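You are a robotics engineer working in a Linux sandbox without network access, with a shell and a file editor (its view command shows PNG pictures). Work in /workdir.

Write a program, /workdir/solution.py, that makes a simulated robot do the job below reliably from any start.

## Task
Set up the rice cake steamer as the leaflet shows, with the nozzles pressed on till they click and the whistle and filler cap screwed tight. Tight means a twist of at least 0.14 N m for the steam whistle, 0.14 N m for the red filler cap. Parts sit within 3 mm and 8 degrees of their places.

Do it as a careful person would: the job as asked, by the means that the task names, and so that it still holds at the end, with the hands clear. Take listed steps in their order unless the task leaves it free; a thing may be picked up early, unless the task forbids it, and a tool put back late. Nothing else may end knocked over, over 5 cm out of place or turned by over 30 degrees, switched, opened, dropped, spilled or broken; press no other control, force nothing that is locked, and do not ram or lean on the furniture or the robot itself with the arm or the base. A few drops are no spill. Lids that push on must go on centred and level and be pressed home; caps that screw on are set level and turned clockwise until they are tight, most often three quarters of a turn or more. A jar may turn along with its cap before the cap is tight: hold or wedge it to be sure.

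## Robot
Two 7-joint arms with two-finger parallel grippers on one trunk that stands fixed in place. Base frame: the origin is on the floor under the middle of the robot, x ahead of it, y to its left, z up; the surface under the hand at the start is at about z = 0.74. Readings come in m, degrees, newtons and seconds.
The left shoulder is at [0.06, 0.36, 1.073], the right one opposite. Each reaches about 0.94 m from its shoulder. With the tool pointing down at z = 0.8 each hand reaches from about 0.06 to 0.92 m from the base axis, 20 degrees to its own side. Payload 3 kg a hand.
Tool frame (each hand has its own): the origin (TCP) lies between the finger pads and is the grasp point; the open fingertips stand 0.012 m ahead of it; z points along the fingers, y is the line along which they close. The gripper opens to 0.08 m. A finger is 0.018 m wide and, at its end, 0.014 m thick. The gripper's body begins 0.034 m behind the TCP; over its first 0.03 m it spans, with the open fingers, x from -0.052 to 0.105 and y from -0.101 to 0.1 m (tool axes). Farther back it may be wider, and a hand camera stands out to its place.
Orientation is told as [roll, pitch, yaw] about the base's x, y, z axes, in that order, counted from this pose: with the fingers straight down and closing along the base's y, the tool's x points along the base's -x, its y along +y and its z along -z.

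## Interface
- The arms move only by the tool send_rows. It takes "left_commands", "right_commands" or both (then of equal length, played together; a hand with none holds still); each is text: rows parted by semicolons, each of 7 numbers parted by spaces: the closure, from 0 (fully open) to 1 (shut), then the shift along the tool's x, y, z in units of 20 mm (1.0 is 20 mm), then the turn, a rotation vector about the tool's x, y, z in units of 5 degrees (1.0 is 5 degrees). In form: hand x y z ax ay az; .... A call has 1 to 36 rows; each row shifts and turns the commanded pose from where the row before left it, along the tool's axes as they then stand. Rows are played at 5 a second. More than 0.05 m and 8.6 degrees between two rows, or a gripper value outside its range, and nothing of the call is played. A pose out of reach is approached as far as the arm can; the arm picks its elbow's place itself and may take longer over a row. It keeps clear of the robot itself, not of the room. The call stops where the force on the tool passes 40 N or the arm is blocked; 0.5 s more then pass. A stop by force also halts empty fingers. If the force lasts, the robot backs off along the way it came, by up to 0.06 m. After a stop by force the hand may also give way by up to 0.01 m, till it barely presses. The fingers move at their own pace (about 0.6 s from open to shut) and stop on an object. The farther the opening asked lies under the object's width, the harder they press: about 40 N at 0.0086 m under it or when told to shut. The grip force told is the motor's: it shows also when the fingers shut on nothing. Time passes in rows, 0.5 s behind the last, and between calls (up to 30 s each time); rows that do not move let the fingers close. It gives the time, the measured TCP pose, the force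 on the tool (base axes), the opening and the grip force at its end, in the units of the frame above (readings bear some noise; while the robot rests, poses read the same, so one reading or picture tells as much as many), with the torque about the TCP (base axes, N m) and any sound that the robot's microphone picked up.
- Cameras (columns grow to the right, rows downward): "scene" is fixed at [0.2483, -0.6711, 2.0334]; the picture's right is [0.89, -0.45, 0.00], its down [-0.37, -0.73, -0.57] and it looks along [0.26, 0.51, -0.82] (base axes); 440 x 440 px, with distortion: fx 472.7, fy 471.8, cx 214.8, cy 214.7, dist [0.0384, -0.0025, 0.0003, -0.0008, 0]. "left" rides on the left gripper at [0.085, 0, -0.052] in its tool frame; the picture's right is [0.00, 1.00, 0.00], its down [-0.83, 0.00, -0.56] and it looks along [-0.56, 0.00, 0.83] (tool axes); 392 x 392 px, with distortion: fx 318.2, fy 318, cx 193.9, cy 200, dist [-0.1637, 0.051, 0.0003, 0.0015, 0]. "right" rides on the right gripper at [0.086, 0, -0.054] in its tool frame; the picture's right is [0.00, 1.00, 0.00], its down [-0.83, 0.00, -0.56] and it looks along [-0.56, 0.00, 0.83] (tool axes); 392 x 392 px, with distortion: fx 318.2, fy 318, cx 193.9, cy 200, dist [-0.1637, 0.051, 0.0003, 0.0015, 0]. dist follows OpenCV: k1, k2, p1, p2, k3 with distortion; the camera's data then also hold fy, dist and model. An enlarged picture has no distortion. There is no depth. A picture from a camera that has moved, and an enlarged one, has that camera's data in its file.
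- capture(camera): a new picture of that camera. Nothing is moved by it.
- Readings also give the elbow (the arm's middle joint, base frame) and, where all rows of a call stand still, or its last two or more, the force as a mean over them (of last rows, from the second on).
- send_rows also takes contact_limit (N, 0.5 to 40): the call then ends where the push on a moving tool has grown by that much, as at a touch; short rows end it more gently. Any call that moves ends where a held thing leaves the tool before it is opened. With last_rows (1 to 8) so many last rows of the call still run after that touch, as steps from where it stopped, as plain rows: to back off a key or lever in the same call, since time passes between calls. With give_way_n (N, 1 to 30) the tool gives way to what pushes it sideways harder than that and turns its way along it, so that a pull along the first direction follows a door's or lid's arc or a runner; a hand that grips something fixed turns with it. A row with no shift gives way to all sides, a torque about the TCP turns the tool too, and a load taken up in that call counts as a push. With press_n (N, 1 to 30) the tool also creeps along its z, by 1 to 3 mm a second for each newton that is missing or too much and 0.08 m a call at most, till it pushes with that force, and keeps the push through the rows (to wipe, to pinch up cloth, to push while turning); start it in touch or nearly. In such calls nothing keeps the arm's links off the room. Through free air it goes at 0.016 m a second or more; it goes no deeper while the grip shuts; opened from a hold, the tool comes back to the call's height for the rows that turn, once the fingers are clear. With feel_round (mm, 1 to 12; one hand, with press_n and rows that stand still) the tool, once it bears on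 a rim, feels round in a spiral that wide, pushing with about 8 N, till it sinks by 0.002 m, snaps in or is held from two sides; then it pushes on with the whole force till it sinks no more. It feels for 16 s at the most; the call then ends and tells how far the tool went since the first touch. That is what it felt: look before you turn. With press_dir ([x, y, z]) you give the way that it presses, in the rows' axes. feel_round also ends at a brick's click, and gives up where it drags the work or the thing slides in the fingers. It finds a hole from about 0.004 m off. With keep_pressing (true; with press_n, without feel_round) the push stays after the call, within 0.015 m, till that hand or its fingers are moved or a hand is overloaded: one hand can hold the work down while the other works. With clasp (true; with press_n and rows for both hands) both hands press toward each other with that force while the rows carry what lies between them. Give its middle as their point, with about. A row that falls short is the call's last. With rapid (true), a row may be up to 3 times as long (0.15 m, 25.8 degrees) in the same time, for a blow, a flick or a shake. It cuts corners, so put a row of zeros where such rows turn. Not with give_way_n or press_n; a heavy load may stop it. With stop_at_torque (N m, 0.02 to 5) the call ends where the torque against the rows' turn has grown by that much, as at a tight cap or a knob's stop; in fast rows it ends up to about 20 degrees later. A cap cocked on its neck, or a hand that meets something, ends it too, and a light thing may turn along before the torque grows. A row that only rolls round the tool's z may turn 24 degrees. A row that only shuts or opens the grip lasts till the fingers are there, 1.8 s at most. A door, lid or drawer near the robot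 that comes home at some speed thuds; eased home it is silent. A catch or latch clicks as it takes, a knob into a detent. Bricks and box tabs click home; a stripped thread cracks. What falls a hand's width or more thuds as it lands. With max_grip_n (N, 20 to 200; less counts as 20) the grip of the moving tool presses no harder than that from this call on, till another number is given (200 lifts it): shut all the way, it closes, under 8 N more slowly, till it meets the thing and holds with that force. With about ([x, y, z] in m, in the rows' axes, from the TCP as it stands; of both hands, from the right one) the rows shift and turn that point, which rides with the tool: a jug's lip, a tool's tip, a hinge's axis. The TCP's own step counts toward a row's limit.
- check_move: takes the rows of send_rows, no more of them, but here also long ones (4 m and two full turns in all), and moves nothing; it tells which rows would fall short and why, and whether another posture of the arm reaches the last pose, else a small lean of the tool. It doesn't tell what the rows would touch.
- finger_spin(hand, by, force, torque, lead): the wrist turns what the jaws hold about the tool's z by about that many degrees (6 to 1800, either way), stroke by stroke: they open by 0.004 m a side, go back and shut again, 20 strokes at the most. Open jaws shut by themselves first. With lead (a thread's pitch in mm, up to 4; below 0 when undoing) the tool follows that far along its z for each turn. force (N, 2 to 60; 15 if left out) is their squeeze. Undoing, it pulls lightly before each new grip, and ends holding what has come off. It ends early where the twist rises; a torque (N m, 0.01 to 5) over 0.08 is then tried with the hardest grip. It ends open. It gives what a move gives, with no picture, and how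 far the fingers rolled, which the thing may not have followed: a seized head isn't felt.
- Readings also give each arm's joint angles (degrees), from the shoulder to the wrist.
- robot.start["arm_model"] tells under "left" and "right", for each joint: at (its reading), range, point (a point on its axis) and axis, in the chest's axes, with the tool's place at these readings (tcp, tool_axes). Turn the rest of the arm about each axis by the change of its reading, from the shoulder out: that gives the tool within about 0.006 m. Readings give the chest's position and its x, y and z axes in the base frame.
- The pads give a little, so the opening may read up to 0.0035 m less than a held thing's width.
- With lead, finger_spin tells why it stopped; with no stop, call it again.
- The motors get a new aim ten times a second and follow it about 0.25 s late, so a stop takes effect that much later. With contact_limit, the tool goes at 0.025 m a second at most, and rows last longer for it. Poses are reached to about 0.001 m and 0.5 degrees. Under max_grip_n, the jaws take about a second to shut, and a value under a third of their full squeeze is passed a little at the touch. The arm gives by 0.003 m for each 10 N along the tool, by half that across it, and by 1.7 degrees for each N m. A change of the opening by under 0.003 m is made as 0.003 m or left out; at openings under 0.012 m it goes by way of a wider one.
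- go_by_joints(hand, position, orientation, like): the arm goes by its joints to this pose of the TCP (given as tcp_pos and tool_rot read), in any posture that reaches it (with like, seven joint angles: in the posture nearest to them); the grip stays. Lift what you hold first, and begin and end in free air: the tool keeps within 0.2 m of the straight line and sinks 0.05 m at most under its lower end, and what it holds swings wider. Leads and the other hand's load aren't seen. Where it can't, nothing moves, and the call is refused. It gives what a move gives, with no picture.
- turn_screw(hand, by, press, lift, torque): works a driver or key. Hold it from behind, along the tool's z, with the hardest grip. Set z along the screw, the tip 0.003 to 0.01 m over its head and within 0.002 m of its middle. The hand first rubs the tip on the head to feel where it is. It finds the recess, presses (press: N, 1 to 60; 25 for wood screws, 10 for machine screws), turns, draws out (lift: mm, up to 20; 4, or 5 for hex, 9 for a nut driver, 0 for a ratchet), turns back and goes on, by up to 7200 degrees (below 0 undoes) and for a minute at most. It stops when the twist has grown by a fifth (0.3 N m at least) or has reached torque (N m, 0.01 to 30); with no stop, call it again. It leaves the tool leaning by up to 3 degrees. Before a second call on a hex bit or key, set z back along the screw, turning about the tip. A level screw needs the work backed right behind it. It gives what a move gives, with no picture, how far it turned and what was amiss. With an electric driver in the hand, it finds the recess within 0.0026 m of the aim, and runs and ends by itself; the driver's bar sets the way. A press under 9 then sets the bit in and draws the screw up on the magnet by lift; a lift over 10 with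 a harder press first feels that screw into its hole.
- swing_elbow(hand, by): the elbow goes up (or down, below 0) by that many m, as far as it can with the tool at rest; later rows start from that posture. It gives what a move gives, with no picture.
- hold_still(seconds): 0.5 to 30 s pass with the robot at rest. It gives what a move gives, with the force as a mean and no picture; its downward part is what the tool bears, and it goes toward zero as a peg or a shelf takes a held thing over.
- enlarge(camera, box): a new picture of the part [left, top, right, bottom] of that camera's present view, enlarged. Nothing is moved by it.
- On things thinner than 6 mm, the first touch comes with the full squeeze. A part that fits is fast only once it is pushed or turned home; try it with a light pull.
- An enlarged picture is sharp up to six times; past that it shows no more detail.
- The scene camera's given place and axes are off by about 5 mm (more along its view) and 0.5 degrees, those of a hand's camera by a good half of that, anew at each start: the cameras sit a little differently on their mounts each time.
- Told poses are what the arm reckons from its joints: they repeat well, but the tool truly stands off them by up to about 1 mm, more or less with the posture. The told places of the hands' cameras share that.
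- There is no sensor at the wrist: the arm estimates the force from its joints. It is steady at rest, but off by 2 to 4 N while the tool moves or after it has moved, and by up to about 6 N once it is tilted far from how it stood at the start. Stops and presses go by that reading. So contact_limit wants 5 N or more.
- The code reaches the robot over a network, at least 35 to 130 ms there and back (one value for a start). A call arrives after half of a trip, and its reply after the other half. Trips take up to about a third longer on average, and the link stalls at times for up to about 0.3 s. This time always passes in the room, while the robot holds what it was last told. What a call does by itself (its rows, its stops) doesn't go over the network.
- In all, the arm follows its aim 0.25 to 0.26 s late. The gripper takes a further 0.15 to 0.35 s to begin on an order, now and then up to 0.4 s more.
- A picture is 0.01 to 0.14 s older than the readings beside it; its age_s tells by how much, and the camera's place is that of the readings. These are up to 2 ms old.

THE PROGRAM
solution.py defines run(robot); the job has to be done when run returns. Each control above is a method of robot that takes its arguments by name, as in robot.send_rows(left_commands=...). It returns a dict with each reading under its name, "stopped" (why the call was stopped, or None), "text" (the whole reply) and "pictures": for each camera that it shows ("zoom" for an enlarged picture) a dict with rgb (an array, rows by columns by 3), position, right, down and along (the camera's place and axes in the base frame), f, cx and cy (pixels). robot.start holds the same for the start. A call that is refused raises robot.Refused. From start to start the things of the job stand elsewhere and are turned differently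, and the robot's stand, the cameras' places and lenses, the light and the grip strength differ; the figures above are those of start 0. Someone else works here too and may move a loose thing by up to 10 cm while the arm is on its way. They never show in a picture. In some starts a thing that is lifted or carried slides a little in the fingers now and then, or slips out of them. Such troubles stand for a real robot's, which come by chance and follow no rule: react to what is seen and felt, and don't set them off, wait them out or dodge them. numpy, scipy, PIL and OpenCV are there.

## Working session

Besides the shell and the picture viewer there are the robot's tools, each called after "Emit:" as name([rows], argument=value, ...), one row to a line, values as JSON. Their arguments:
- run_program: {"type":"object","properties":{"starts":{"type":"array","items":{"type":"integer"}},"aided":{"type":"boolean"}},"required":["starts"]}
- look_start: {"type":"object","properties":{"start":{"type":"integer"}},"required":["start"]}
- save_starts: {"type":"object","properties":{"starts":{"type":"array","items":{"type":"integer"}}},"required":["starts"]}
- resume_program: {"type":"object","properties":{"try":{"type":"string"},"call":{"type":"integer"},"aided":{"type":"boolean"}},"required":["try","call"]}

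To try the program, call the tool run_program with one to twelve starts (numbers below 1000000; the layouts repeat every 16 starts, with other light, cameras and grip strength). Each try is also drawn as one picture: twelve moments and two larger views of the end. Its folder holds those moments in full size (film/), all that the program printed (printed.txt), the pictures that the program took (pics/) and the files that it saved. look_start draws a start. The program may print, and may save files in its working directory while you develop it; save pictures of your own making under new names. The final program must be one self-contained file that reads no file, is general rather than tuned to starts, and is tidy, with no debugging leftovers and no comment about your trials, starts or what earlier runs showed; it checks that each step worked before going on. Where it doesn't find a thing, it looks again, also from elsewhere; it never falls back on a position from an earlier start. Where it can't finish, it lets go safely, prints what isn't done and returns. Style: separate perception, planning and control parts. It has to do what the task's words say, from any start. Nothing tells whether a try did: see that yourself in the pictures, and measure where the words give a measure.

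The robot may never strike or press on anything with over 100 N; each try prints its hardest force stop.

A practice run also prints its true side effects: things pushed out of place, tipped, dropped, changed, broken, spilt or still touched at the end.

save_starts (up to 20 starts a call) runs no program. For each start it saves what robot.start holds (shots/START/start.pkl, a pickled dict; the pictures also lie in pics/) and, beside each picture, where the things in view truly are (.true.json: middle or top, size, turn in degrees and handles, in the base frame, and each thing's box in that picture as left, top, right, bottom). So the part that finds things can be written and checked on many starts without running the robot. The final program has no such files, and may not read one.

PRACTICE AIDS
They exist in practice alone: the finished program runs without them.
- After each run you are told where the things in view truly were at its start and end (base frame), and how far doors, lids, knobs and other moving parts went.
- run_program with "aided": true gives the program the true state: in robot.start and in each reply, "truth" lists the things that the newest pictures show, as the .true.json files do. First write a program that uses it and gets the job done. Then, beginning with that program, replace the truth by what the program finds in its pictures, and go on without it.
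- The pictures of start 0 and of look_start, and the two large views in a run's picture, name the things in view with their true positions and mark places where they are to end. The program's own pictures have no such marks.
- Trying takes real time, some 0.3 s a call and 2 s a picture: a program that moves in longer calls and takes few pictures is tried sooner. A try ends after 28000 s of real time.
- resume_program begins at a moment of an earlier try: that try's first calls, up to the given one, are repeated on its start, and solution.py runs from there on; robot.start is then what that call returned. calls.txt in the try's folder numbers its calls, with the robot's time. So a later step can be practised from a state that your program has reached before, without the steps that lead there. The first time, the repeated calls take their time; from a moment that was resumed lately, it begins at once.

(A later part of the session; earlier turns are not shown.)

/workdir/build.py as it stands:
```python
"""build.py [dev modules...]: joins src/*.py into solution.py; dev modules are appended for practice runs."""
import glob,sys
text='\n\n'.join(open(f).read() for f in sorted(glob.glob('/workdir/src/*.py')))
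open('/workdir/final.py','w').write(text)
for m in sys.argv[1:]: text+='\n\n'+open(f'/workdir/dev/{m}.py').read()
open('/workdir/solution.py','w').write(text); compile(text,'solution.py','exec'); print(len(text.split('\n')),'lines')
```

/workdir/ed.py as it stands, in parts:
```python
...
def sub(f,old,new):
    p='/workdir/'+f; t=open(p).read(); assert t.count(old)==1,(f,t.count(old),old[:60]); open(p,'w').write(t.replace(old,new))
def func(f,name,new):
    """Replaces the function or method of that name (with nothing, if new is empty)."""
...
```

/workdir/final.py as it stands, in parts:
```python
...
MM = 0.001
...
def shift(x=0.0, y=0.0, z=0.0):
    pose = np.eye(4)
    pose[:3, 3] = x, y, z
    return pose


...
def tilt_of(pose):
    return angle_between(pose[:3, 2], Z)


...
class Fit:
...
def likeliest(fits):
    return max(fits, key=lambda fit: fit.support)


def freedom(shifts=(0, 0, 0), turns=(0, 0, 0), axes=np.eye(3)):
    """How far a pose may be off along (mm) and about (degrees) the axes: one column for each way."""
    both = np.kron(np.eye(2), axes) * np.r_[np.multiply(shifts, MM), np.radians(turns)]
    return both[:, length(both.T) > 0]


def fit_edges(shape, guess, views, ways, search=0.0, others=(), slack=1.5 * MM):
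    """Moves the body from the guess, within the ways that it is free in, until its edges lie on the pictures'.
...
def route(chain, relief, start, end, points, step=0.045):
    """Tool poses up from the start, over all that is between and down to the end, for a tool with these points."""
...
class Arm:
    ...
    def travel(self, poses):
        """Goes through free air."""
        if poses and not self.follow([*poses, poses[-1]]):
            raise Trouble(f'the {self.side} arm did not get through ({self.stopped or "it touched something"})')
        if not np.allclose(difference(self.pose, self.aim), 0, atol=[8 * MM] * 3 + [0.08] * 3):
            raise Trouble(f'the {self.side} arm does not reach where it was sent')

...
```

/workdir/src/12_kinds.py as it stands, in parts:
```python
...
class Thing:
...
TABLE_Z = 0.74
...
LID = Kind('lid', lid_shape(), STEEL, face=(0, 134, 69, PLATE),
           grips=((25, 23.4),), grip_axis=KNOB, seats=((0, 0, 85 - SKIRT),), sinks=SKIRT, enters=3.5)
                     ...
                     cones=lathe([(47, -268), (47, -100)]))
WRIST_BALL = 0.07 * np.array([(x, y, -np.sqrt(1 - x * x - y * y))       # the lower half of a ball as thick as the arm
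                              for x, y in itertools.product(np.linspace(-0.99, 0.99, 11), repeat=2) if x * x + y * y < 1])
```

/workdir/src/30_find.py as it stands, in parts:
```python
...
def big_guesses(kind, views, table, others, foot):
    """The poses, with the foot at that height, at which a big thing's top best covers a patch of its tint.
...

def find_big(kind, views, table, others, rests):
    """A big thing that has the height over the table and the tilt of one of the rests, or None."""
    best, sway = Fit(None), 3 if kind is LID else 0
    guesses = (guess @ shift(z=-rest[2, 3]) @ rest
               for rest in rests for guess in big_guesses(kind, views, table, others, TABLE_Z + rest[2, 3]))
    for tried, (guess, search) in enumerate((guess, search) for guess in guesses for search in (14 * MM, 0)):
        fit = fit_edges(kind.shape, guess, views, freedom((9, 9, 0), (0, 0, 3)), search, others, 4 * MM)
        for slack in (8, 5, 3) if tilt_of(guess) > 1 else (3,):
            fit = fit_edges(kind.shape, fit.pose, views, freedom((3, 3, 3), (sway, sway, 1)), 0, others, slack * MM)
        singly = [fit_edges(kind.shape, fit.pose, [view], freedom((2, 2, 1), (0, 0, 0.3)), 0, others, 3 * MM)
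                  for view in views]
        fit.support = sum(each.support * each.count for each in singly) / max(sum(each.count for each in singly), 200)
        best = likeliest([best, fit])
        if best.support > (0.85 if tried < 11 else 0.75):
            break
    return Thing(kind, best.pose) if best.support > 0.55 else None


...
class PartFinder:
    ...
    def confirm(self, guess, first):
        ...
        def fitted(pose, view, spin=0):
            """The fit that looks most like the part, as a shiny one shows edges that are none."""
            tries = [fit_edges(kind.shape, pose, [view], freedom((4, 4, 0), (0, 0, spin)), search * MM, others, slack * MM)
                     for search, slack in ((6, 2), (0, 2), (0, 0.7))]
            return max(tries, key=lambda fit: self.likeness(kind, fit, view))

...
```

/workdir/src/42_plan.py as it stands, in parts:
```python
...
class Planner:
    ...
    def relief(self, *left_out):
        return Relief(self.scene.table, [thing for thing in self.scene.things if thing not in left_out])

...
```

```bash
cd /workdir && cat src/50_arm.py src/55_work.py
```

```text
# ======================================================================================================
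# Control
# ======================================================================================================

class Trouble(Exception):
    """A step has not worked out as it was planned."""


class Replan(Trouble):
    """A close look has corrected what the plan was made for."""


class Arm:
    """One arm with its gripper and its camera."""
    GIVE = 0.4 * MM     # how far the tool stays behind its aim for each newton that it pushes with

    def __init__(self, robot, side):
        self.robot, self.side = robot, side
        self.chain = Chain(robot.start, side)
        self.mount = NOMINAL_MOUNT
        self.heard = set()              # the sounds since this was last cleared
        self.read(robot.start)
        self.aim = self.pose            # the commanded pose, from which the next row starts
        self.opening = FULL_OPENING     # the commanded opening

    def read(self, reply):
        self.pose = shift(*reply[f'{self.side}_tcp_pos'])
        self.pose[:3, :3] = Rotation.from_euler('xyz', reply[f'{self.side}_tool_rot'], degrees=True).as_matrix()
        self.pose = self.pose @ FINGERS_DOWN
        self.width = reply[f'{self.side}_gripper_width']
        self.force = np.array(reply[f'{self.side}_wrist_force'])
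        self.moment = np.array(reply[f'{self.side}_moment'])
        self.roll = reply[f'{self.side}_joint angles'][6]
        self.stopped, self.text = reply['stopped'], reply['text']
        self.heard.update(line for line in self.text.splitlines() if line.startswith('heard'))
        if self.stopped:
            self.aim = self.pose

    def follow(self, poses, **options):
        """Plays one row for each pose. Tells whether they all ran without a stop."""
        for first in range(0, len(poses), 36):
            rows = []
            for pose in poses[first:first + 36]:
                step = difference(inverse(self.aim) @ pose, np.eye(4))
                rows.append([1 - self.opening / FULL_OPENING, *step[:3] / 0.02, *np.degrees(step[3:]) / 5])
                self.aim = pose
            text = '; '.join(' '.join(f'{value:.5f}' for value in row) for row in rows)
            self.read(self.robot.send_rows(**{f'{self.side}_commands': text}, **options))
            if self.stopped or 'leant on something' in self.text:
                return False
            if 'out of reach' not in self.text:
                error = difference(self.pose, self.aim)
                self.aim = nudged(self.aim, error * np.clip(1 - 0.5 * MM / (length(error[:3]) + 1e-9), 0.25, 1))
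        return True

    def travel(self, poses):
        """Goes through free air."""
        if poses and not self.follow([*poses, poses[-1]]):
            raise Trouble(f'the {self.side} arm did not get through ({self.stopped or "it touched something"})')
        if not np.allclose(difference(self.pose, self.aim), 0, atol=[8 * MM] * 3 + [0.08] * 3):
            raise Trouble(f'the {self.side} arm does not reach where it was sent')

    def go(self, pose, step=0.03):
        self.travel(self.chain.between(self.aim, pose, step))

    def feel(self, pose, limit=8, step=5 * MM):
        """Goes slowly and stops at a touch. Tells whether the tool got to the pose."""
        return self.follow([*self.chain.between(self.aim, pose, step, 3), pose], contact_limit=limit)

    def press(self, force, seconds=1.0, **options):
        """Pushes straight down, and eases off again."""
        down = [float(value) for value in -self.aim[2, :3]]
        self.follow([self.aim] * round(5 * seconds), press_n=force, press_dir=down, **options)
        self.aim = shift(z=-self.GIVE * max(self.force[2], 0)) @ self.pose
        self.follow([self.pose] * 2)

    def straighten(self):
        """Brings the elbow back up, from where long moves let it wander."""
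        like = self.chain.postures(self.aim[None])[0][0]
        if np.isfinite(like).all():
            orientation = Rotation.from_matrix((self.aim @ FINGERS_DOWN)[:3, :3]).as_euler('xyz', degrees=True)
            with contextlib.suppress(self.robot.Refused):
                self.read(self.robot.go_by_joints(hand=self.side, position=self.aim[:3, 3].tolist(),
                                                  orientation=orientation.tolist(), like=like.tolist()))

    def set_jaws(self, opening, **options):
        self.opening = min(opening, FULL_OPENING)
        aim = self.aim
        self.follow([aim, aim], **options)
        self.aim = aim

    def shut(self, force=200):
        self.set_jaws(0, max_grip_n=force)

    def twist(self, steps, enough=np.inf):
        """Rolls the tool clockwise in small steps. Gives the torque (N m) against each of them."""
        torques = []
        while len(torques) < steps and not (len(torques) > 3 and np.mean(torques[-4:]) > enough):
            self.follow([self.aim @ turn(Z, 2.5)] * 2)
            torques.append(self.moment[2])
        return torques

    def spin(self, degrees, **options):
        """Turns what is between the fingers, stroke by stroke, and leaves the wrist with room to roll either way.

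        Gives how far the fingers rolled, and whether the twist stopped them.
        """
        reply = self.robot.finger_spin(hand=self.side, by=degrees, **options)
        self.read(reply)
        self.aim = self.pose
        self.set_jaws(self.width + PLAY * (reply[f'{self.side}_gripper_force'] > 2))
        off_middle = self.roll - (self.chain.low[6] + self.chain.high[6]) / 2
        back = self.chain.sense * (off_middle - np.clip(off_middle, -90, 90))
        self.travel([self.aim @ turn(Z, angle) for angle in np.linspace(0, back, 2 + int(abs(back) / 8))])
        return abs(reply['fingers rolled']), 'twist' in (reply['stopped'] or '')

    def picture(self, box):
        box = [float(value) for value in np.clip(box, 0, PICTURE_SIZE)]
        return self.robot.enlarge(camera=self.side, box=box)['pictures']['zoom']

    def view(self, picture):
        return View(picture, self.pose @ self.mount, [(Shape(boxes=finger_boxes(self.width)), self.pose)])

    def look_around(self):
        """The camera's whole view, at twice its plain sharpness."""
        halves = ((0, PICTURE_SIZE / 2 + 4), (PICTURE_SIZE / 2 - 4, PICTURE_SIZE))
        return self.view(stitched([self.picture((left, top, right, bottom))
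                                   for left, right in halves for top, bottom in halves]))

    def look_at(self, *bodies, margin=12 * MM):
        """An enlarged view of the (shape, pose) bodies."""
        lens = self.robot.start['pictures'][self.side]
        back = inverse(self.pose @ self.mount)
        local = np.vstack([transform(back @ pose, shape.corners) for shape, pose in bodies])
        depths = np.maximum(local[:, 2:], 0.03)
        slopes = np.clip(np.vstack([local[:, :2] - margin, local[:, :2] + margin]) / np.tile(depths, (2, 1)), -0.7, 0.7)
        pixels = (lens['cx'], lens['cy']) + lens['f'] * slopes * (1 + lens['dist'][0] * slopes ** 2)
        half = np.clip(np.ptp(pixels, axis=0).max() / 2, PICTURE_SIZE / 12, PICTURE_SIZE / 2)
        middle = np.clip((pixels.min(0) + pixels.max(0)) / 2, half, PICTURE_SIZE - half)
        return self.view(self.picture([*middle - half, *middle + half]))

    def calibrate(self):
        """Measures how the camera sits on the hand. Tells whether that worked."""
        self.set_jaws(FULL_OPENING)
        mount = camera_mount([self.picture(box) for box in PAD_BOXES], self.width)
        if mount is not None:
            self.mount = mount
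        return mount is not None
class Worker:
    """What the two arms can do with things. One works while the other waits, and the scene is kept up to date."""
    TIGHT = 0.17        # N m; a fifth more than is asked, as the torque reading is noisy
    PRESS = 30          # N; more than any nozzle takes to click

    def __init__(self, robot):
        self.arms = {side: Arm(robot, side) for side in PARKED}
        self.scene = Scene()
        self.planner = Planner({side: arm.chain for side, arm in self.arms.items()}, self.scene)
        self.arm = self.arms['left']            # the one that works
        self.held, self.grasp = None, None
        self.venture = np.eye(4)                # the tool's pose at the grasp or the goal that was last made for
        self.turned = collections.Counter()     # how far each part on a thread has been screwed down

    # Getting about

    def move(self, pose):
        """Takes the working hand, with what it holds, over all things to the pose."""
        arm, points = self.arm, hand_points(round(self.arm.width, 3))
        if self.scene.table is None:
            return arm.go(pose)
        if self.held:
            points = np.vstack([points, transform(self.grasp.hold, self.held.kind.shape.surface(6 * MM))])
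        arm.travel(route(arm.chain, self.planner.relief(self.held), arm.aim, pose, points, 0.03 if self.held else 0.045))

    def park(self):
        self.move(PARKED[self.arm.side])
        self.arm.straighten()

    def use(self, side):
        if side != self.arm.side and length(self.arm.aim[:3, 3] - PARKED[self.arm.side][:3, 3]) > 0.01:
            self.park()
        self.arm = self.arms[side]

    # Looking

    def survey(self, thorough):
        """Finds all things anew. If thorough, or if some do not show, it looks again from other places."""
        views = []
        for side in sorted(self.arms, key=lambda side: side != self.arm.side):
            self.use(side)
            self.park()
        for lookouts in LOOKOUTS, OTHER_LOOKOUTS:
            for side, arm in self.arms.items():
                arm.opening = FULL_OPENING
                for lookout in lookouts[side]:
                    arm.go(lookout, 0.045)
                    if arm.mount is NOMINAL_MOUNT:
                        arm.calibrate()
                    views.append(arm.look_around())
                arm.go(PARKED[side], 0.045)
                arm.straighten()
            self.scene.survey(views)
            if self.scene.mounted and not self.review():
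                self.scene.survey(views)
            if not (thorough or self.scene.missing()):
                return

    def look_from(self, side, pose):
        self.use(side)
        self.move(pose)
        self.arm.straighten()
        return self.arm.look_around()

    def review(self):
        """Looks from above at the seats on which parts may sit loosely. Tells whether they are as it was noted."""
        scene, noted = self.scene, set(self.scene.mounted)
        side, pose = self.planner.over_steamer()
        self.arms[side].opening = FULL_OPENING
        scene.move(scene.the(LID), self.sight(scene.the(LID), [self.look_from(side, pose)]))
        for step in STEPS[1:]:
            kind, seat = step
            if not scene.ready(*step) or scene.covered(*step) or scene.done(step) and kind.fixing != 'set':
                continue
            expected = Thing(kind, shift(z=kind.travel * MM) @ scene.place(*step))
            view, others = self.arm.look_at(expected.body), bodies(scene.steamer(), scene.mounted.get(step))
            if Trace(*expected.body, view, others).share > 0.5:
                thing = scene.mounted.pop(step, expected)
                if is_seated(expected, view, others):
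                    scene.mount(thing, seat, kind.fixing == 'set')
        self.park()
        return noted == set(scene.mounted)

    def inspect(self, transfer, wary):
        """Brings the places of a thing and its neighbours up to date. If wary, any change counts as a trouble."""
        self.venture = transfer.grasp.tool
        gone = self.scene.refresh(self.look_from(transfer.grasp.side, self.planner.vantage(transfer.grasp)))
        if gone and wary:
            raise Trouble(f'the {gone[0].kind.name} is not where it was')

    def sight(self, thing, views, search=4 * MM):
        """Brings a thing's place up to date from close views."""
        fit = locate(thing, views, bodies(self.scene.things, thing), search)
        if fit.support < 0.5 or fit.count < 20:
            raise Trouble(f'the {thing.kind.name} is not where it was')
        return fit.pose

    def sight_boiler(self, transfer):
        """Measures the boiler's place with the hand posed as it will be with the lid, which then hides it."""
        boiler, side = self.scene.the(BOILER), transfer.grasp.side
        tool = transfer.goals[0] @ inverse(transfer.grasp.hold)
        views = [self.look_from(side, shift(*along * boiler.pose[:2, 0], 0.07) @ tool) for along in (0.09, 0, -0.09)]
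        boiler.pose = self.sight(boiler, views, 8 * MM)

    def look_at_held(self, *also):
        """Measures how the thing lies in the hand. Gives the view, which takes in the other bodies, too."""
        arm, thing = self.arm, self.held
        if abs(arm.width - self.grasp.width + MM) > 4 * MM:
            raise Trouble(f'the {thing.kind.name} has slipped in the fingers')
        thing.pose = arm.pose @ self.grasp.hold
        view = arm.look_around() if thing.kind is LID else arm.look_at(thing.body, *also)
        fit = locate_held(thing, view, arm.pose, bodies(self.scene.things, thing))
        if fit.support < 0.45:
            raise Trouble(f'the {thing.kind.name} lies askew in the fingers')
        thing.pose, self.grasp = fit.pose, replace(self.grasp, hold=inverse(arm.pose) @ fit.pose)
        return view

    # Taking and setting down

    def reach_round(self, thing, grasp):
        """Brings the open fingers round the thing, keeping an eye on it."""
        self.use(grasp.side)
        self.venture = grasp.tool
        arm, point = self.arm, transform(inverse(thing.pose), grasp.tool[:3, 3])

        def tool():
            return shift(*transform(thing.pose, point)[:2] - grasp.tool[:2, 3]) @ grasp.tool

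        self.move(shift(z=0.06) @ grasp.tool)
        arm.set_jaws(grasp.opening)
        above = arm.look_at(thing.body)
        thing.pose = self.sight(thing, [above], 8 * MM)
        if is_reversed(thing, above):
            thing.pose = thing.flipped
            raise Replan(f'the {thing.kind.name} is the other way round')
        arm.go(shift(z=0.04) @ tool())
        if not arm.feel(tool()) and arm.pose[2, 3] > grasp.tool[2, 3] + 3 * MM:
            raise Trouble(f'the hand met something over the {thing.kind.name}')
        close = arm.look_at(thing.body)
        self.sight(thing, [close])
        thing.pose = self.sight(thing, [above, close])
        arm.feel(tool())

    def take(self, thing, grasp):
        self.reach_round(thing, grasp)
        self.arm.shut()
        if abs(self.arm.width - grasp.width + MM) > 4 * MM:
            raise Trouble(f'the fingers did not shut on the {thing.kind.name} as they should')

    def pick_up(self, transfer):
        self.take(transfer.thing, transfer.grasp)
        self.held, self.grasp = transfer.thing, transfer.grasp
        self.arm.go(shift(z=0.03) @ self.arm.aim, 0.01)
        self.look_at_held()

    def let_go(self):
        """Opens the fingers and draws them off upward."""
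        arm = self.arm
        if arm.opening < arm.width - 2 * MM:
            arm.set_jaws(arm.width + PLAY + MM)
        self.held = None
        arm.go(shift(z=0.06) @ arm.aim, 0.02)

    def set_down(self):
        """Sets the held thing on a free place of the table."""
        arm, thing = self.arm, self.held
        transfer = self.planner.laying_down(thing, self.grasp)
        if not transfer.thing:
            raise Trouble(f'there is no place to set the {thing.kind.name} down')
        goal = transfer.goals[0]
        self.venture = goal @ inverse(self.grasp.hold)
        self.move(shift(z=0.025) @ self.venture)
        with contextlib.suppress(Trouble):
            self.look_at_held()
        arm.feel(shift(z=0.015) @ goal @ inverse(self.grasp.hold))
        arm.feel(shift(z=-0.01) @ goal @ inverse(self.grasp.hold), limit=6)
        thing.pose = come_to_rest(thing.kind, goal)
        self.let_go()

    def slide(self, transfer):
        """Slides the steamer over the table by the lid's knob."""
        lid, way = transfer.thing, shift(*(transfer.goals[0] - transfer.thing.pose)[:3, 3])
        self.take(lid, transfer.grasp)
        self.arm.go(way @ self.arm.aim, 3 * MM)
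        self.scene.move(lid, way @ lid.pose)
        self.let_go()

    # Mounting

    def aim_at(self, seat):
        """Holds the part over its seat. Gives the part's pose on the seat, as it is seen from there."""
        thing, kind, scene = self.held, self.held.kind, self.scene
        bearer = scene.bearer(kind, seat)
        for _ in range(3):
            hold, transfer = self.grasp.hold, self.planner.mounting(thing, self.grasp, seat)
            if transfer.cost == np.inf:
                break
            goal = transfer.goals[0]
            self.venture = goal @ inverse(hold)
            self.move(self.planner.hover(thing, self.grasp, self.venture))
            view = self.look_at_held((kind.shape, goal))
            if length(difference(self.grasp.hold, hold)[3:]) < np.radians(3):
                hidden = kind is LID or len(Trace(*bearer.body, view, bodies(scene.things, bearer)).points) < 30
                return goal if hidden else self.sight(bearer, [view], 6 * MM) @ inverse(bearer.pose) @ goal
        raise Trouble(f'the {kind.name} cannot be set in as it is held')

    def insert(self, goal):
        """Lowers the held part till it bears. Tells whether it has gone into its place, not onto the rim of that."""
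        arm, kind = self.arm, self.held.kind
        home = goal @ inverse(self.grasp.hold)

        def height():
            return (arm.pose - home)[2, 3] / MM

        arm.go(shift(z=(kind.sinks + 25) * MM) @ home, 0.01)
        for level, limit, step in (kind.sinks + 12, 8, 5), (kind.sinks + 4, 8, 5), (-6, 6, 3):
            if not arm.feel(shift(z=level * MM) @ home, limit, step * MM):
                break
        if kind.travel + 2.5 < height() < kind.sinks + 4:
            arm.press(9, 3)
        if kind.enters < height() < kind.sinks + 4:
            arm.press(9, feel_round=4)
        return -5 < height() < kind.enters

    def press_home(self, home):
        """Presses the held nozzle on. Tells whether it clicked, or else stays down with the tool at that height."""
        for options in {}, {'feel_round': 3}:
            if not self.clicked():
                self.arm.press(self.PRESS, 2, **options)
        return self.clicked() or self.arm.pose[2, 3] < home + 1.5 * MM

    def clicked(self):
        return any('snap' in sound or 'click' in sound for sound in self.arm.heard)

    def mount(self, seat):
        """Sets the held part on its seat, and looks whether it has stayed there."""
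        arm, thing, kind = self.arm, self.held, self.held.kind
        for _ in range(1 if kind is LID else 3):
            goal = self.aim_at(seat)
            arm.heard.clear()
            if self.insert(goal):
                break
            self.planner.shunned.append(self.venture)
            arm.go(shift(z=0.03) @ arm.aim, 0.01)
        else:
            raise Trouble(f'the {kind.name} does not go into its place')
        home = goal @ inverse(self.grasp.hold)
        fast = kind.fixing == 'set' or kind.fixing == 'press' and self.press_home(home[2, 3])
        thing.pose = shift(*(arm.pose - home)[:2, 3], 0 if fast else kind.travel * MM) @ goal
        self.let_go()
        if kind is LID:
            self.check_lid(thing, seat)
        elif not self.clicked():
            self.check_seat(thing)
        self.scene.mount(thing, seat, fast)

    def check_lid(self, lid, seat):
        seen, place = self.sight(lid, [self.arm.look_around()]), self.scene.place(LID, seat)
        if length((seen - place)[:3, 3]) > 4 * MM:
            raise Trouble('the lid does not sit where it should')
        lid.pose = shift(*seen[:2, 3], place[2, 3]) @ turn(Z, heading(seen[:3, 0]))

    def check_seat(self, thing):
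        if not is_seated(thing, self.arm.look_at(thing.body), bodies(self.scene.things, thing)):
            raise Trouble(f'the {thing.kind.name} does not sit where it should')

    def fasten(self, thing, seat):
        """Presses or screws on a part that sits loosely on its seat, and looks where that has left the steamer."""
        kind, scene, travel = thing.kind, self.scene, thing.kind.travel * MM
        thing.pose = shift(z=travel) @ scene.place(kind, seat)
        grasp = self.planner.grasp_in_place(kind, thing.pose, self.planner.relief(thing))
        if not grasp:
            raise Trouble(f'no hand can get at the {kind.name} on its seat')
        self.reach_round(thing, grasp)
        self.arm.heard.clear()
        if kind.fixing == 'press':
            self.arm.shut()
        fast = self.press_home(grasp.tool[2, 3] - travel) if kind.fixing == 'press' else self.screw_tight(thing)
        self.let_go()
        if not fast:
            raise Trouble(f'the {kind.name} has not gone fast')
        scene.move(scene.the(LID), self.sight(scene.the(LID), [self.arm.look_around()], 8 * MM))
        thing.pose = scene.place(kind, seat)
        self.check_seat(thing)
        scene.mount(thing, seat, fast)

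    def screw_tight(self, thing):
        """Runs the part between the open fingers down its thread. Tells whether it then bears the twist asked.

        A part that jams before half of its way is cocked, and is backed off again.
        """
        arm, kind = self.arm, thing.kind
        start = shift(*(thing.pose - arm.aim)[:2, 3]) @ arm.aim
        arm.feel(start)
        for _ in range(6):
            rolled, stiff = arm.spin(1440, force=15, torque=0.2, lead=kind.pitch)
            self.turned[thing] += rolled
            cocked = stiff and self.turned[thing] < 180 * kind.travel / kind.pitch
            if cocked:
                arm.spin(-self.turned.pop(thing) - 120, force=40, lead=-kind.pitch)
            arm.feel(shift(*start[:3, 3] - arm.aim[:3, 3] - 3 * MM * Z * (not cocked)) @ arm.aim)
            if stiff and not cocked and self.twist_borne(kind) > self.TIGHT:
                return True
        return False

    def twist_borne(self, kind):
        """The torque (N m) that the part bears, in a grip that slips before it could strip the thread."""
        arm = self.arm
        idle = np.mean(arm.twist(4))
        arm.shut(0.85 / (kind.grips[0][1] * MM))
        torque = np.mean(arm.twist(12, enough=idle + 0.28)[-5:]) - idle
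        arm.set_jaws(arm.width + PLAY + MM)
        return torque
```

```bash
cd /workdir && cat src/60_job.py; cat dev/trace.py; cat tsurv.py; cat both.sh lg.sh seg.sh
```

```text
# ======================================================================================================
# The job
# ======================================================================================================

class Job:
    """Goes through the leaflet's steps. After a trouble it frees the hands, takes stock and tries again."""
    TROUBLES_A_STEP = 6
    TRANSFERS_A_TRY = 8

    def __init__(self, robot):
        self.worker = Worker(robot)
        self.scene, self.planner = self.worker.scene, self.worker.planner
        self.troubles = {step: [] for step in STEPS}
        self.failures = (Trouble, robot.Refused)
        self.wary = False       # whether things may have been moved unseen since the last survey

    def next_step(self):
        """The first open step that has not been given up and whose part has something to go onto."""
        return next((step for step in STEPS if not self.scene.done(step) and self.scene.ready(*step)
                     and len(self.troubles[step]) < self.TROUBLES_A_STEP), None)

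    def choose(self, kind, seat):
        """The next transfer, planned on a close look at the thing that it takes."""
        if not self.scene.loose(kind):
            raise Trouble(f'no {kind.name} is to be seen')
        inspected = []
        while True:
            choices = [thing for thing in inspected if thing.kind is kind], self.scene.loose(kind)
            transfers = (self.planner.next_transfer(things, seat) for things in choices if things)
            transfer = next((transfer for transfer in transfers if transfer.thing), None)
            if not transfer:
                raise Trouble(f'no hand can get at the {kind.name}')
            if transfer.thing in inspected:
                return transfer
            self.worker.inspect(transfer, self.wary)
            inspected.append(transfer.thing)

    def carry_out(self, transfer, seat):
        worker = self.worker
        if transfer.ending == 'slide':
            worker.slide(transfer)
        elif transfer.ending == 'set down':
            worker.pick_up(transfer)
            worker.set_down()
        else:
            if transfer.thing.kind is LID:
                worker.sight_boiler(transfer)
            worker.pick_up(transfer)
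            worker.mount(seat)

    def bring(self, kind, seat):
        for _ in range(self.TRANSFERS_A_TRY):
            transfer = self.choose(kind, seat)
            self.wary = True
            with contextlib.suppress(Replan):
                self.carry_out(transfer, seat)
            if (kind, seat) in self.scene.mounted:
                return
        raise Trouble(f'the {kind.name} cannot be taken so that it goes in')

    def do(self, kind, seat):
        if any(big in self.scene.missing() for big in BIG_THINGS):
            raise Trouble('the steamer and what stands by it are not all to be seen')
        if (kind, seat) not in self.scene.mounted:
            self.bring(kind, seat)
        if not self.scene.done((kind, seat)):
            self.worker.fasten(self.scene.mounted[kind, seat], seat)

    def free_hands(self):
        worker = self.worker
        for _ in range(2):
            with contextlib.suppress(*self.failures):
                if worker.held and worker.arm.width > 3 * MM:
                    worker.set_down()
        try:
            worker.let_go()
        except self.failures:
            worker.arm.straighten()

    def take_stock(self, thorough=False):
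        self.wary = False
        for _ in range(3):
            try:
                return self.worker.survey(thorough)
            except self.failures:
                self.free_hands()

    def run(self):
        self.take_stock()
        while step := self.next_step():
            try:
                self.do(*step)
                if not self.next_step() and not self.worker.review():
                    raise Trouble('not all parts are as they were left')
            except self.failures as trouble:
                print(f'Trouble with the {step[0].name}: {trouble}.')
                self.troubles[step].append(trouble)
                self.planner.shunned.append(self.worker.venture)
                self.free_hands()
                self.take_stock(thorough=len(self.troubles[step]) % 2 == 0)

    def report(self):
        undone = [step for step in STEPS if not self.scene.done(step)]
        for kind, seat in undone:
            number = f' {kind.seats.index(seat) + 1}' if len(kind.seats) > 1 else ''
            print(f'Not done: {kind.name}{number} ({(self.troubles[kind, seat] or ["its base is missing"])[-1]}).')
        if not undone:
            print('The steamer is set up.')


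def run(robot):
    job = Job(robot)
    job.run()
    job.report()
import pickle, time, os, sys
np.set_printoptions(precision=2,suppress=True,linewidth=200)
_LOG=open('log.txt','w'); CALLS=[0]; NV=[0]; TRUTH={}; NOW=[0]; J={}
def log(*a): print(*a,file=_LOG,flush=True)
def fmt(p): return '[%.1f %.1f %.1f]'%tuple(np.asarray(p)[:3]*1e3)
def dfmt(a,b):
    d=difference(a,b); return fmt(d)+'(%.1f %.1f %.1f)'%tuple(np.degrees(d[3:]))
def short(t): return t.replace('the force on the tool changed by as much as was asked','touch').replace("; the commanded pose now lies on the row's line, as far along as the tool got",'').replace('stopped in ','').replace(' (left hand)','').replace(' (right hand)','')
class Spy:
    def __init__(s,r): s.r=r; s.start=r.start; s.Refused=r.Refused
    def __getattr__(s,n):
        f=getattr(s.r,n)
        def g(**k):
            try: r=f(**k)
            except s.Refused as e: log('  REFUSED',n,e); raise
            CALLS[0]+=1; NOW[0]=r.get('time',NOW[0])
            if n=='finger_spin' and 'fingers rolled' not in r:
                log('KEYS',list(r)); r['fingers rolled']=float(r['text'].split('fingers rolled:')[1].split()[0])
            if 'truth' in r: TRUTH['last']=r['truth']
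            if n not in('enlarge','capture'):
                h=k.get('hand') or ('left' if 'left_commands' in k else 'right'); rows=k.get(h+'_commands','').count(';')+1
                extra=[l for l in r['text'].split('\n') if l.strip() and not l.startswith(('time','left_','right_','chest','left joints','right joints','stopped'))]
                log('  #%d t%.0f %s %s n%d'%(CALLS[0],r['time'],n[:4],h[0],rows),*('%s=%s'%(a,b) for a,b in k.items() if 'commands' not in a and a not in('hand','press_dir','max_grip_n','position','orientation','like')),fmt(r[h+'_tcp_pos']),r[h+'_tool_rot'],'F',r[h+'_wrist_force'],'w%.1f/%.0f'%(r[h+'_gripper_width']*1e3,r[h+'_gripper_force']),'STOP:'+short(r['stopped']) if r['stopped'] else '',*extra,*(('from',J.get(h),'to',np.int32(r[h+'_joint angles']),fmt(k['position'])) if 'like' in k else ())); J[h]=np.int32(r[h+'_joint angles'])
            return r
        return g
def keep(name,view,**extra):
    d=dict(png=cv2.imencode('.png',view.rgb[:,:,::-1])[1],f=view.focal,cx=view.centre[0]+.5,cy=view.centre[1]+.5,camera=view.camera,blockers=[(s.boxes/MM,p) for s,p in view.blockers[:1]],**extra)
    pickle.dump(d,open(name+'.pkl','wb'))
os.makedirs('v',exist_ok=True)
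_view=Arm.view
def view(self,picture):
    v=_view(self,picture); NV[0]+=1; v.n=NV[0]; keep('v/%d'%v.n,v,tool=self.pose,truth=TRUTH.get('last')); return v
Arm.view=view
FITS=open('fits.pkl','wb'); KK={k.name:k for k in (*BIG_THINGS,*PARTS)}; SH={id(k.shape):k.name for k in KK.values()}
def _wrap(name):
    f=globals()[name]
    def g(thing,views,*a,**k):
        fit=f(thing,views,*a,**k); vs=[v.n for v in (views if isinstance(views,list) else [views])]
        others=a[1] if name=='locate_held' else a[0]
        pickle.dump(dict(fn=name,kind=thing.kind.name,guess=thing.pose,pose=fit.pose,views=vs,support=fit.support,caller=sys._getframe(1).f_code.co_name,others=[(SH[id(s)],p) for s,p in others if id(s) in SH]),FITS); FITS.flush()
        m=shift(*thing.kind.shape.middle); T=inverse(a[0]) if name=='locate_held' else np.eye(4)
        if sys._getframe(1).f_code.co_name!='refresh' or fit.support<.65: log('   ',name,thing.kind.name,vs,'s%.2f n%d'%(fit.support,fit.count),dfmt(T@fit.pose@m,T@thing.pose@m))
        return fit
    globals()[name]=g
_wrap('locate'); _wrap('locate_held')
def save_state(job,tag=''):
    s=job.scene; w=job.worker; st=dict(table=s.table,things=[(t.kind.name,t.pose) for t in s.things],mounted=[(k.name,k.seats.index(seat),s.things.index(t),t in s.fast) for (k,seat),t in s.mounted.items()],first={k.name:v for k,v in s.first_seen.items()},side=w.arm.side,
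        arms={h:{k:v for k,v in a.__dict__.items() if k not in('robot','chain')} for h,a in w.arms.items()})
    pickle.dump(st,open('v/state_%d.pkl'%CALLS[0],'wb')); log('STATE',CALLS[0],tag,'cpu %.0f'%time.process_time(),'real %.0f'%(time.time()-T0))
T0=time.time()
def _hook(cls,name,before=None,after=None):
    f=getattr(cls,name)
    def g(self,*a,**k):
        if before: before(self,*a,**k)
        try: r=f(self,*a,**k)
        except Trouble as e:
            if name in('do','review','set_down'): log('TROUBLE',name,e)
            raise
        if after: after(self,r,*a,**k)
        return r
    setattr(cls,name,g)
def tdesc(t): return '%s %s t%.0f'%(t.kind.name,fmt(t.middle),tilt_of(t.pose))
_hook(Job,'do',lambda j,k,s:save_state(j,'%s %d'%(k.name,k.seats.index(s))))
_hook(Job,'take_stock',lambda j,**k:save_state(j,'stock'))
_hook(Job,'choose',None,lambda j,t,*a:log('PLAN',tdesc(t.thing),t.ending,t.grasp.side,'lean%.0f op%.0f c%.1f/%.1f'%(180-tilt_of(t.grasp.tool),t.grasp.opening*1e3,t.grasp.cost,t.cost)))
_hook(Scene,'refresh',None,lambda s,r,v:r and log('GONE',v.n,[tdesc(t) for t in r]))
_ls=is_seated
def is_seated(thing,view,others):
    fits=[]; fe=fit_edges
    globals()['fit_edges']=lambda *a,**k:fits.append(fe(*a,**k)) or fits[-1]
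    try: r=_ls(thing,view,others)
    finally: globals()['fit_edges']=fe
    fit=max(fits,key=lambda f:f.support); m=shift(*thing.kind.shape.middle); who=sys._getframe(1).f_code.co_name; ok=bool(r)
    pickle.dump(dict(fn='seated',kind=thing.kind.name,guess=thing.pose,pose=fit.pose,views=[view.n],support=fit.support,caller=who+'-+'[ok],others=[(SH[id(s)],p) for s,p in others if id(s) in SH]),FITS); FITS.flush()
    log('    seated',who,ok,thing.kind.name,[view.n],'s%.2f n%d'%(fit.support,fit.count),dfmt(fit.pose@m,thing.pose@m)); return r
_ir=is_reversed
def is_reversed(t,v):
    r=_ir(t,v)
    if r: log('REVERSED',tdesc(t),v.n)
    return r
_hook(Worker,'review',None,lambda w,r:r or log('REVIEW changed',[(k.name,k.seats.index(s)) for k,s in w.scene.mounted]))
OLD=[]
def _surveyed(s,r,views):
    log('SURVEY',views[0].n,views[-1].n,'missing',[k.name for k in s.missing()],'changed',[tdesc(t) for t in s.things if OLD and not any(k is t.kind and length(m-t.middle)<.006 for k,m in OLD)])
    pickle.dump([(t.kind.name,t.pose) for t in s.things],open('v/survey_%d.pkl'%views[0].n,'wb'))
_hook(Scene,'survey',lambda s,v:OLD.__setitem__(slice(None),[(t.kind,t.middle) for t in s.things]),_surveyed)
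_hook(Worker,'insert',None,lambda w,r,g:log('INSERT',w.held.kind.name,r,dfmt(w.arm.pose@w.grasp.hold,g),'lean%.0f'%(180-tilt_of(w.arm.pose))))
_hook(Arm,'twist',None,lambda a,r,*x,**k:log('TWIST',np.array(r),'mean %.2f'%np.mean(r[-5:])))
def open_job(robot):
    spy=Spy(robot); st=None
    if robot.start.get('time',1)>0:
        folder,call,*more=open('/workdir/tmp/resume.txt').read().split(); spy.start=pickle.load(open(f'/workdir/runs/{folder}/v/start.pkl','rb')); st=pickle.load(open(f'/workdir/runs/{folder}/v/state_{call}.pkl','rb')); CALLS[0]=int(call)
    pickle.dump(spy.start,open('v/start.pkl','wb')); job=Job(spy)
    if st:
        s=job.scene; s.table=st['table']; s.things=[Thing(KK[n],p) for n,p in st['things']]; s.mounted={(KK[n],KK[n].seats[j]):s.things[i] for n,j,i,f in st['mounted']}; s.fast={s.things[i] for n,j,i,f in st['mounted'] if f}; s.first_seen={KK[n]:v for n,v in st['first'].items()}
        for h,a in job.worker.arms.items(): a.__dict__.update(st['arms'][h])
        job.worker.arm=job.worker.arms[st['side']]
        if not more: job.take_stock=lambda **k:job.__dict__.pop('take_stock')
    return job
def run(robot):
    cv2.setNumThreads(1); job=open_job(robot); job.run(); job.report(); save_state(job,'end')
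    import resource; log('RSS',resource.getrusage(resource.RUSAGE_SELF).ru_maxrss//1024)
"""tsurv.py part parts [pattern]: repeats the recorded surveys and lists what comes out differently"""
from sf import *
import re
CONF=[]
_c=PartFinder.confirm
def confirm2(self,guess,v):
    r=_c(self,guess,v); CONF.append(r); return r
PartFinder.confirm=confirm2
def surveys(pattern):
    for d in sorted(glob.glob('runs/'+pattern)):
        call=None
        for l in open(d+'/log.txt'):
            if m:=re.match(r'STATE (\d+) stock',l): call=int(m[1])
            if (m:=re.match(r'SURVEY (\d+) (\d+)',l)) and call is not None:
                yield d,call,int(m[1]),int(m[2]); call=None
def td(t): return '%s %s t%.0f'%(t.kind.name[:6],np.int32(t.middle*1e3),tilt_of(t.pose))
def redo(d,call,a,b):
    pl,sc=load_state(d[5:8]+'_'+d.split('start')[1],call); V=[view_of(f'{d}/v/{n}.pkl') for n in range(a,b+1)]; CONF.clear(); sc.survey(V); return sc,V
def same(t,o): return t.kind is o.kind and length(t.middle-o.middle)<.005 and angle_between(t.pose[:3,2],o.pose[:3,2])<12
if __name__=='__main__':
  for d,call,a,b in list(surveys(sys.argv[3] if len(sys.argv)>3 else '01[789]*'))[int(sys.argv[1])::int(sys.argv[2])]:
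    t0=time.process_time(); sc,V=redo(d,call,a,b); old=[Thing(KK[k],p) for k,p in pickle.load(open(f'{d}/v/survey_{a}.pkl','rb'))]
    sure=lambda t:max([s for s,p in CONF if p is t],default=1)
    new=['%s s%.2f'%(td(t),sure(t)) for t in sc.things if not any(same(t,o) for o in old)]; lost=[td(o) for o in old if not any(same(t,o) for t in sc.things)]
    low=['%s s%.2f'%(td(t),sure(t)) for t in sc.things if sure(t)<.7]
    print('DIFF' if new or lost or sc.missing() else 'LOW' if low else 'same',d[5:],call,a,'%.0fs'%(time.process_time()-t0),'+',new,'-',lost,'missing',[k.name for k in sc.missing()],'low',low,flush=True)
export OMP_NUM_THREADS=1 OPENBLAS_NUM_THREADS=1
python3 $1 16 17 18 19 20 21 22 23 > tmp/o1 2>&1 &
python3 $1 24 25 26 27 28 29 30 31 > tmp/o2 2>&1; wait; cat tmp/o1 tmp/o2
# lg.sh RUN [pattern] [width]: the notable lines of each try's log
DEF='TROUBLE|GONE|REVERSED|REVIEW|leant|Traceback|REFUSED|INSERT.*False|STOP:[^r t]|STOP:row [0-9]+: [^t]|STOP:row [0-9]+: th|reach|thud|crack|SURVEY.*\[.[a-z]'
for d in runs/$1*; do echo "== $d $(grep -c . $d/log.txt) $(grep 'STATE' $d/log.txt | tail -1) $(grep RSS $d/log.txt)"; grep -E "${2:-$DEF}" $d/log.txt | sed "s,; the commanded pose is now the measured one,,; s,did not get where it was sent,NOGO," | uniq | head -${N:-14} | cut -c1-${3:-220}; done
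# seg.sh RUN_START from to [width]: the log between two call numbers
d=runs/${1%_*}_start${1#*_}; awk -v a=$2 -v b=$3 '/^  #/{n=substr($1,2)+0} n>=a&&n<=b' $d/log.txt | sed 's/STOP:row.*first touch//; s/contact_limit/cl/; s/ send / /; s/^ *//' | grep -v "${X:-zzz}" | cut -c1-${4:-140}
```

```bash
cd /workdir && awk 'length>120{print FILENAME": "FNR": "length}' src/*.py; cat ed.py; cat tplan.py; df -h /workdir | tail -1; free -g; du -sh runs
```

```text
src/12_kinds.py: 168: 122
src/30_find.py: 210: 123
src/55_work.py: 24: 121
"""Small helpers for editing the sources."""
import re
def sub(f,old,new):
    p='/workdir/'+f; t=open(p).read(); assert t.count(old)==1,(f,t.count(old),old[:60]); open(p,'w').write(t.replace(old,new))
def func(f,name,new):
    """Replaces the function or method of that name (with nothing, if new is empty)."""
    p='/workdir/'+f; L=open(p).read().split('\n'); i=[k for k,l in enumerate(L) if re.match(r'\s*def %s\('%name,l)]; assert len(i)==1,(f,name,i); i=i[0]
    ind=len(L[i])-len(L[i].lstrip()); j=i+1
    while j<len(L) and (not L[j].strip() or len(L[j])-len(L[j].lstrip())>ind): j+=1
    if new:
        while not L[j-1].strip(): j-=1
    L[i:j]=new.strip('\n').split('\n') if new else []
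    open(p,'w').write('\n'.join(L).rstrip('\n')+'\n')
from t13 import *
def reach_ok(chain,poses):
    a=chain.postures(np.array(poses))[0]; bad=~((a>chain.low+2)&(a<chain.high-2)).all(1); return '' if not bad.any() else ' UNREACH%d/%d'%(bad.sum(),len(bad))
def dry(name,chains,sc):
    pl=Planner(chains,sc); t0=time.process_time(); out=[]; at=dict(PARKED); fail=0
    for k in (LID,*PARTS):
        for seat in k.seats:
            for n in range(6):
                p=pl.next_transfer(sc.loose(k),seat)
                if not p.thing: out.append(k.name[:4]+' NONE'); t=sc.loose(k)[0]; fail+=1; break
                p.mounts=p.ending=='mount'
                if p.ending=='slide': out.append('SLIDE'); sc.move(p.thing,p.goals[0]); continue
                t=p.thing; g=p.goals[0]; h=p.grasp.side; r=pl.relief(t); hp=hand_points(p.grasp.opening); end=shift(z=.045)@g@inverse(p.grasp.hold)
                u=reach_ok(chains[h],route(chains[h],r,at[h],shift(z=.16)@p.grasp.tool,hp))+reach_ok(chains[h],route(chains[h],r,shift(z=.03)@p.grasp.tool,end,np.vstack([hp,transform(p.grasp.hold,t.kind.shape.surface(.006))])))
                at=dict(PARKED); at[h]=end
                if not p.mounts or p.grasp.cost>6 or u: out.append('%s%s %s l%.0f/%.0f rm%d %.1f/%.1f%s'%(t.kind.name[:4],'' if p.mounts else '>t%.0f'%tilt_of(g),h[0],180-tilt_of(p.grasp.tool),180-tilt_of(end),r.room(transform(p.grasp.tool,hp)),p.grasp.cost,p.cost,u))
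                t.pose=g if p.mounts or tilt_of(g)>t.kind.sway+1 or t.kind is LID else shift(*g[:2,3],.74)
                if p.mounts: break
            else: out.append('LOOP'); fail+=1
            if k is not LID or not p.thing: t.pose=sc.place(k,seat)
            sc.mounted[k,seat]=t
    print(name,'%.0fs'%(time.process_time()-t0),' | '.join(out),flush=True); return fail
def scatter(chains,sc,seed):
    rng=np.random.default_rng(seed); parts=[t for t in sc.loose(*PARTS) if t.kind is not PUSHER]; put=[t for t in sc.things if t not in parts]
    for t in parts:
        while True:
            x,y=rng.uniform(.38,.92),rng.uniform(.1,.72) if t.kind is NOZZLE else rng.uniform(-.42,.2)
            if min(length(np.array([x,y])-c.shoulder[:2]) for c in chains.values())>.86: continue
            t.pose=shift(x,y,.74)@turn(Z,rng.uniform(0,360))@resting(t.kind.shape,96.5 if t.kind is WHISTLE else 0); P=transform(t.pose,t.kind.shape.corners); P=np.vstack([np.c_[P[:,:2],np.full(len(P),z)] for z in(.743,.75,.8)])
            if all(o.kind.shape.distance(transform(inverse(o.pose),P)).min()>(.003 if o.kind is RACK else .02) for o in put): break
        put.append(t)
if __name__=='__main__':
    import os
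    for s in map(int,sys.argv[1:]):
        chains,sc=scene_of(s); seed=int(os.environ.get('SEED',0))
        if seed: scatter(chains,sc,seed*100+s)
        dry(s,chains,sc)
/dev/vda        252G  7.3G   74G   9% /
               total        used        free      shared  buff/cache   available
Mem:               3           0           3           0           0           3
Swap:              0           0           0
5.7G	runs
```

```bash
cd /workdir && cat > e3.py <<'EOF'
from ed import *
sub('src/12_kinds.py','''WRIST_BALL = 0.07 * np.array([(x, y, -np.sqrt(1 - x * x - y * y))       # the lower half of a ball as thick as the arm
                              for x, y in itertools.product(np.linspace(-0.99, 0.99, 11), repeat=2) if x * x + y * y < 1])''',
'''WRIST_BALL = 0.07 * np.array([      # the lower half of a ball as thick as the arm
    (x, y, -np.sqrt(1 - x * x - y * y))
    for x, y in itertools.product(np.linspace(-0.99, 0.99, 11), repeat=2) if x * x + y * y < 1])''')
sub('src/30_find.py','''            tries = [fit_edges(kind.shape, pose, [view], freedom((4, 4, 0), (0, 0, spin)), search * MM, others, slack * MM)
''','''            ways = freedom((4, 4, 0), (0, 0, spin))
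            tries = [fit_edges(kind.shape, pose, [view], ways, search * MM, others, slack * MM)
''')
sub('src/55_work.py','''        arm.travel(route(arm.chain, self.planner.relief(self.held), arm.aim, pose, points, 0.03 if self.held else 0.045))
''','''        step = 0.03 if self.held else 0.045
        arm.travel(route(arm.chain, self.planner.relief(self.held), arm.aim, pose, points, step))
''')
func('src/30_find.py','find_big','''
def fit_big(kind, guess, views, others, search):
    """Fits a big thing to all the views. Its support is told view by view, as the cameras' places are a little off."""
    sway = 3 if kind is LID else 0
    fit = fit_edges(kind.shape, guess, views, freedom((9, 9, 0), (0, 0, 3)), search, others, 4 * MM)
    for slack in (8, 5, 3) if tilt_of(guess) > 1 else (3,):
        fit = fit_edges(kind.shape, fit.pose, views, freedom((3, 3, 3), (sway, sway, 1)), 0, others, slack * MM)
    singly = [fit_edges(kind.shape, fit.pose, [view], freedom((2, 2, 1), (0, 0, 0.3)), 0, others, 3 * MM)
              for view in views]
    count = sum(each.count for each in singly)
    return Fit(fit.pose, sum(each.support * each.count for each in singly) / max(count, 200), count)


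def find_big(kind, views, table, others, rests):
    """A big thing that has the height over the table and the tilt of one of the rests, or None."""
    best = Fit(None)
    for rest in rests:
        guesses = big_guesses(kind, views, table, others, TABLE_Z + rest[2, 3])
        for guess, search in itertools.product(guesses, (14 * MM, 0)):
            best = likeliest([best, fit_big(kind, guess @ shift(z=-rest[2, 3]) @ rest, views, others, search)])
            if best.support > 0.85:
                break
        if best.support > 0.75:
            break
    return Thing(kind, best.pose) if best.support > 0.55 else None
''')
EOF
python3 e3.py && python3 build.py && awk 'length>120{print FILENAME": "FNR": "length}' src/*.py
export OMP_NUM_THREADS=1 OPENBLAS_NUM_THREADS=1
(timeout 560 python3 tsurv.py 0 2 '01[89]*' > tmp/s0.txt 2>&1 &  timeout 560 python3 tsurv.py 1 2 '01[89]*' > tmp/s1.txt 2>&1; wait); cat tmp/s0.txt tmp/s1.txt | grep -c same; cat tmp/s0.txt tmp/s1.txt | grep -v '^same' | cut -c1-260; cat tmp/s0.txt tmp/s1.txt | awk '{print $5}' | tr '\n' ' '
```

```text
2138 lines
38
LOW 018_start35 0 1 10s + [] - [] missing [] low ['whistl [819  92 750] t96 s0.69']
DIFF 018_start40 0 1 10s + ['leafle [964 159 885] t0 s1.00'] - ['leafle [956 157 885] t0'] missing [] low []
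LOW 019_start34 244 42 13s + [] - [] missing [] low ['strain [454 -98 752] t90 s0.66']
DIFF 019_start36 99 19 9s + ['filler [348 163 757] t90 s0.84'] - ['filler [348 163 757] t90'] missing [] low []
DIFF 019_start45 101 19 9s + ['filler [ 380 -149  757] t90 s0.81'] - ['filler [ 381 -149  757] t90'] missing [] low []
DIFF 019_start45 232 42 9s + ['filler [ 381 -149  757] t90 s0.83'] - ['filler [ 381 -149  757] t90'] missing [] low []
LOW 019_start45 351 63 9s + [] - [] missing [] low ['strain [371 196 752] t90 s0.64']
DIFF 019_start45 629 112 8s + ['whistl [ 855 -216  750] t96 s0.72'] - ['whistl [ 661 -414  750] t96'] missing [] low ['strain [371 197 752] t90 s0.66']
LOW 018_start36 443 98 8s + [] - [] missing [] low ['whistl [ 465 -189  750] t96 s0.70']
DIFF 018_start40 115 18 9s + ['leafle [965 160 885] t0 s1.00'] - ['leafle [956 158 885] t0'] missing [] low []
LOW 018_start42 0 1 9s + [] - [] missing [] low ['whistl [ 880 -273  750] t96 s0.70']
LOW 018_start45 0 1 9s + [] - [] missing [] low ['whistl [ 854 -216  750] t96 s0.70']
LOW 019_start34 64 11 11s + [] - [] missing [] low ['whistl [ 659 -144  750] t96 s0.67']
DIFF 019_start34 173 29 11s + ['whistl [ 659 -144  750] t96 s0.72'] - ['whistl [ 638 -155  770] t0'] missing [] low []
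LOW 019_start34 292 50 12s + [] - [] missing [] low ['strain [453 -98 752] t90 s0.66']
DIFF 019_start45 183 34 9s + ['filler [ 381 -149  757] t90 s0.83'] - ['filler [ 380 -149  757] t90'] missing [] low ['whistl [ 855 -216  750] t96 s0.70']
LOW 019_start45 303 55 9s + [] - [] missing [] low ['strain [371 197 752] t90 s0.64']
DIFF 019_start45 478 86 7s + ['whistl [ 855 -216  750] t96 s0.72'] - ['whistl [ 661 -432  750] t96'] missing [] low ['strain [371 196 752] t90 s0.63']
DIFF 019_start45 745 139 8s + ['rack [ 693 -322  752] t0 s1.00'] - ['rack [936 -70 752] t0'] missing [] low ['strain [371 196 752] t90 s0.63']
10s 9s 8s 8s 6s 10s 13s 4s 8s 5s 4s 4s 4s 10s 9s 4s 10s 10s 10s 10s 13s 4s 9s 10s 9s 9s 9s 8s 4s 10s 9s 8s 8s 5s 9s 9s 9s 9s 4s 4s 4s 11s 7s 9s 10s 10s 5s 11s 11s 12s 10s 9s 9s 9s 9s 7s 8s 
```

```bash
cd /workdir && python3 build.py trace
```

```text
2242 lines
```

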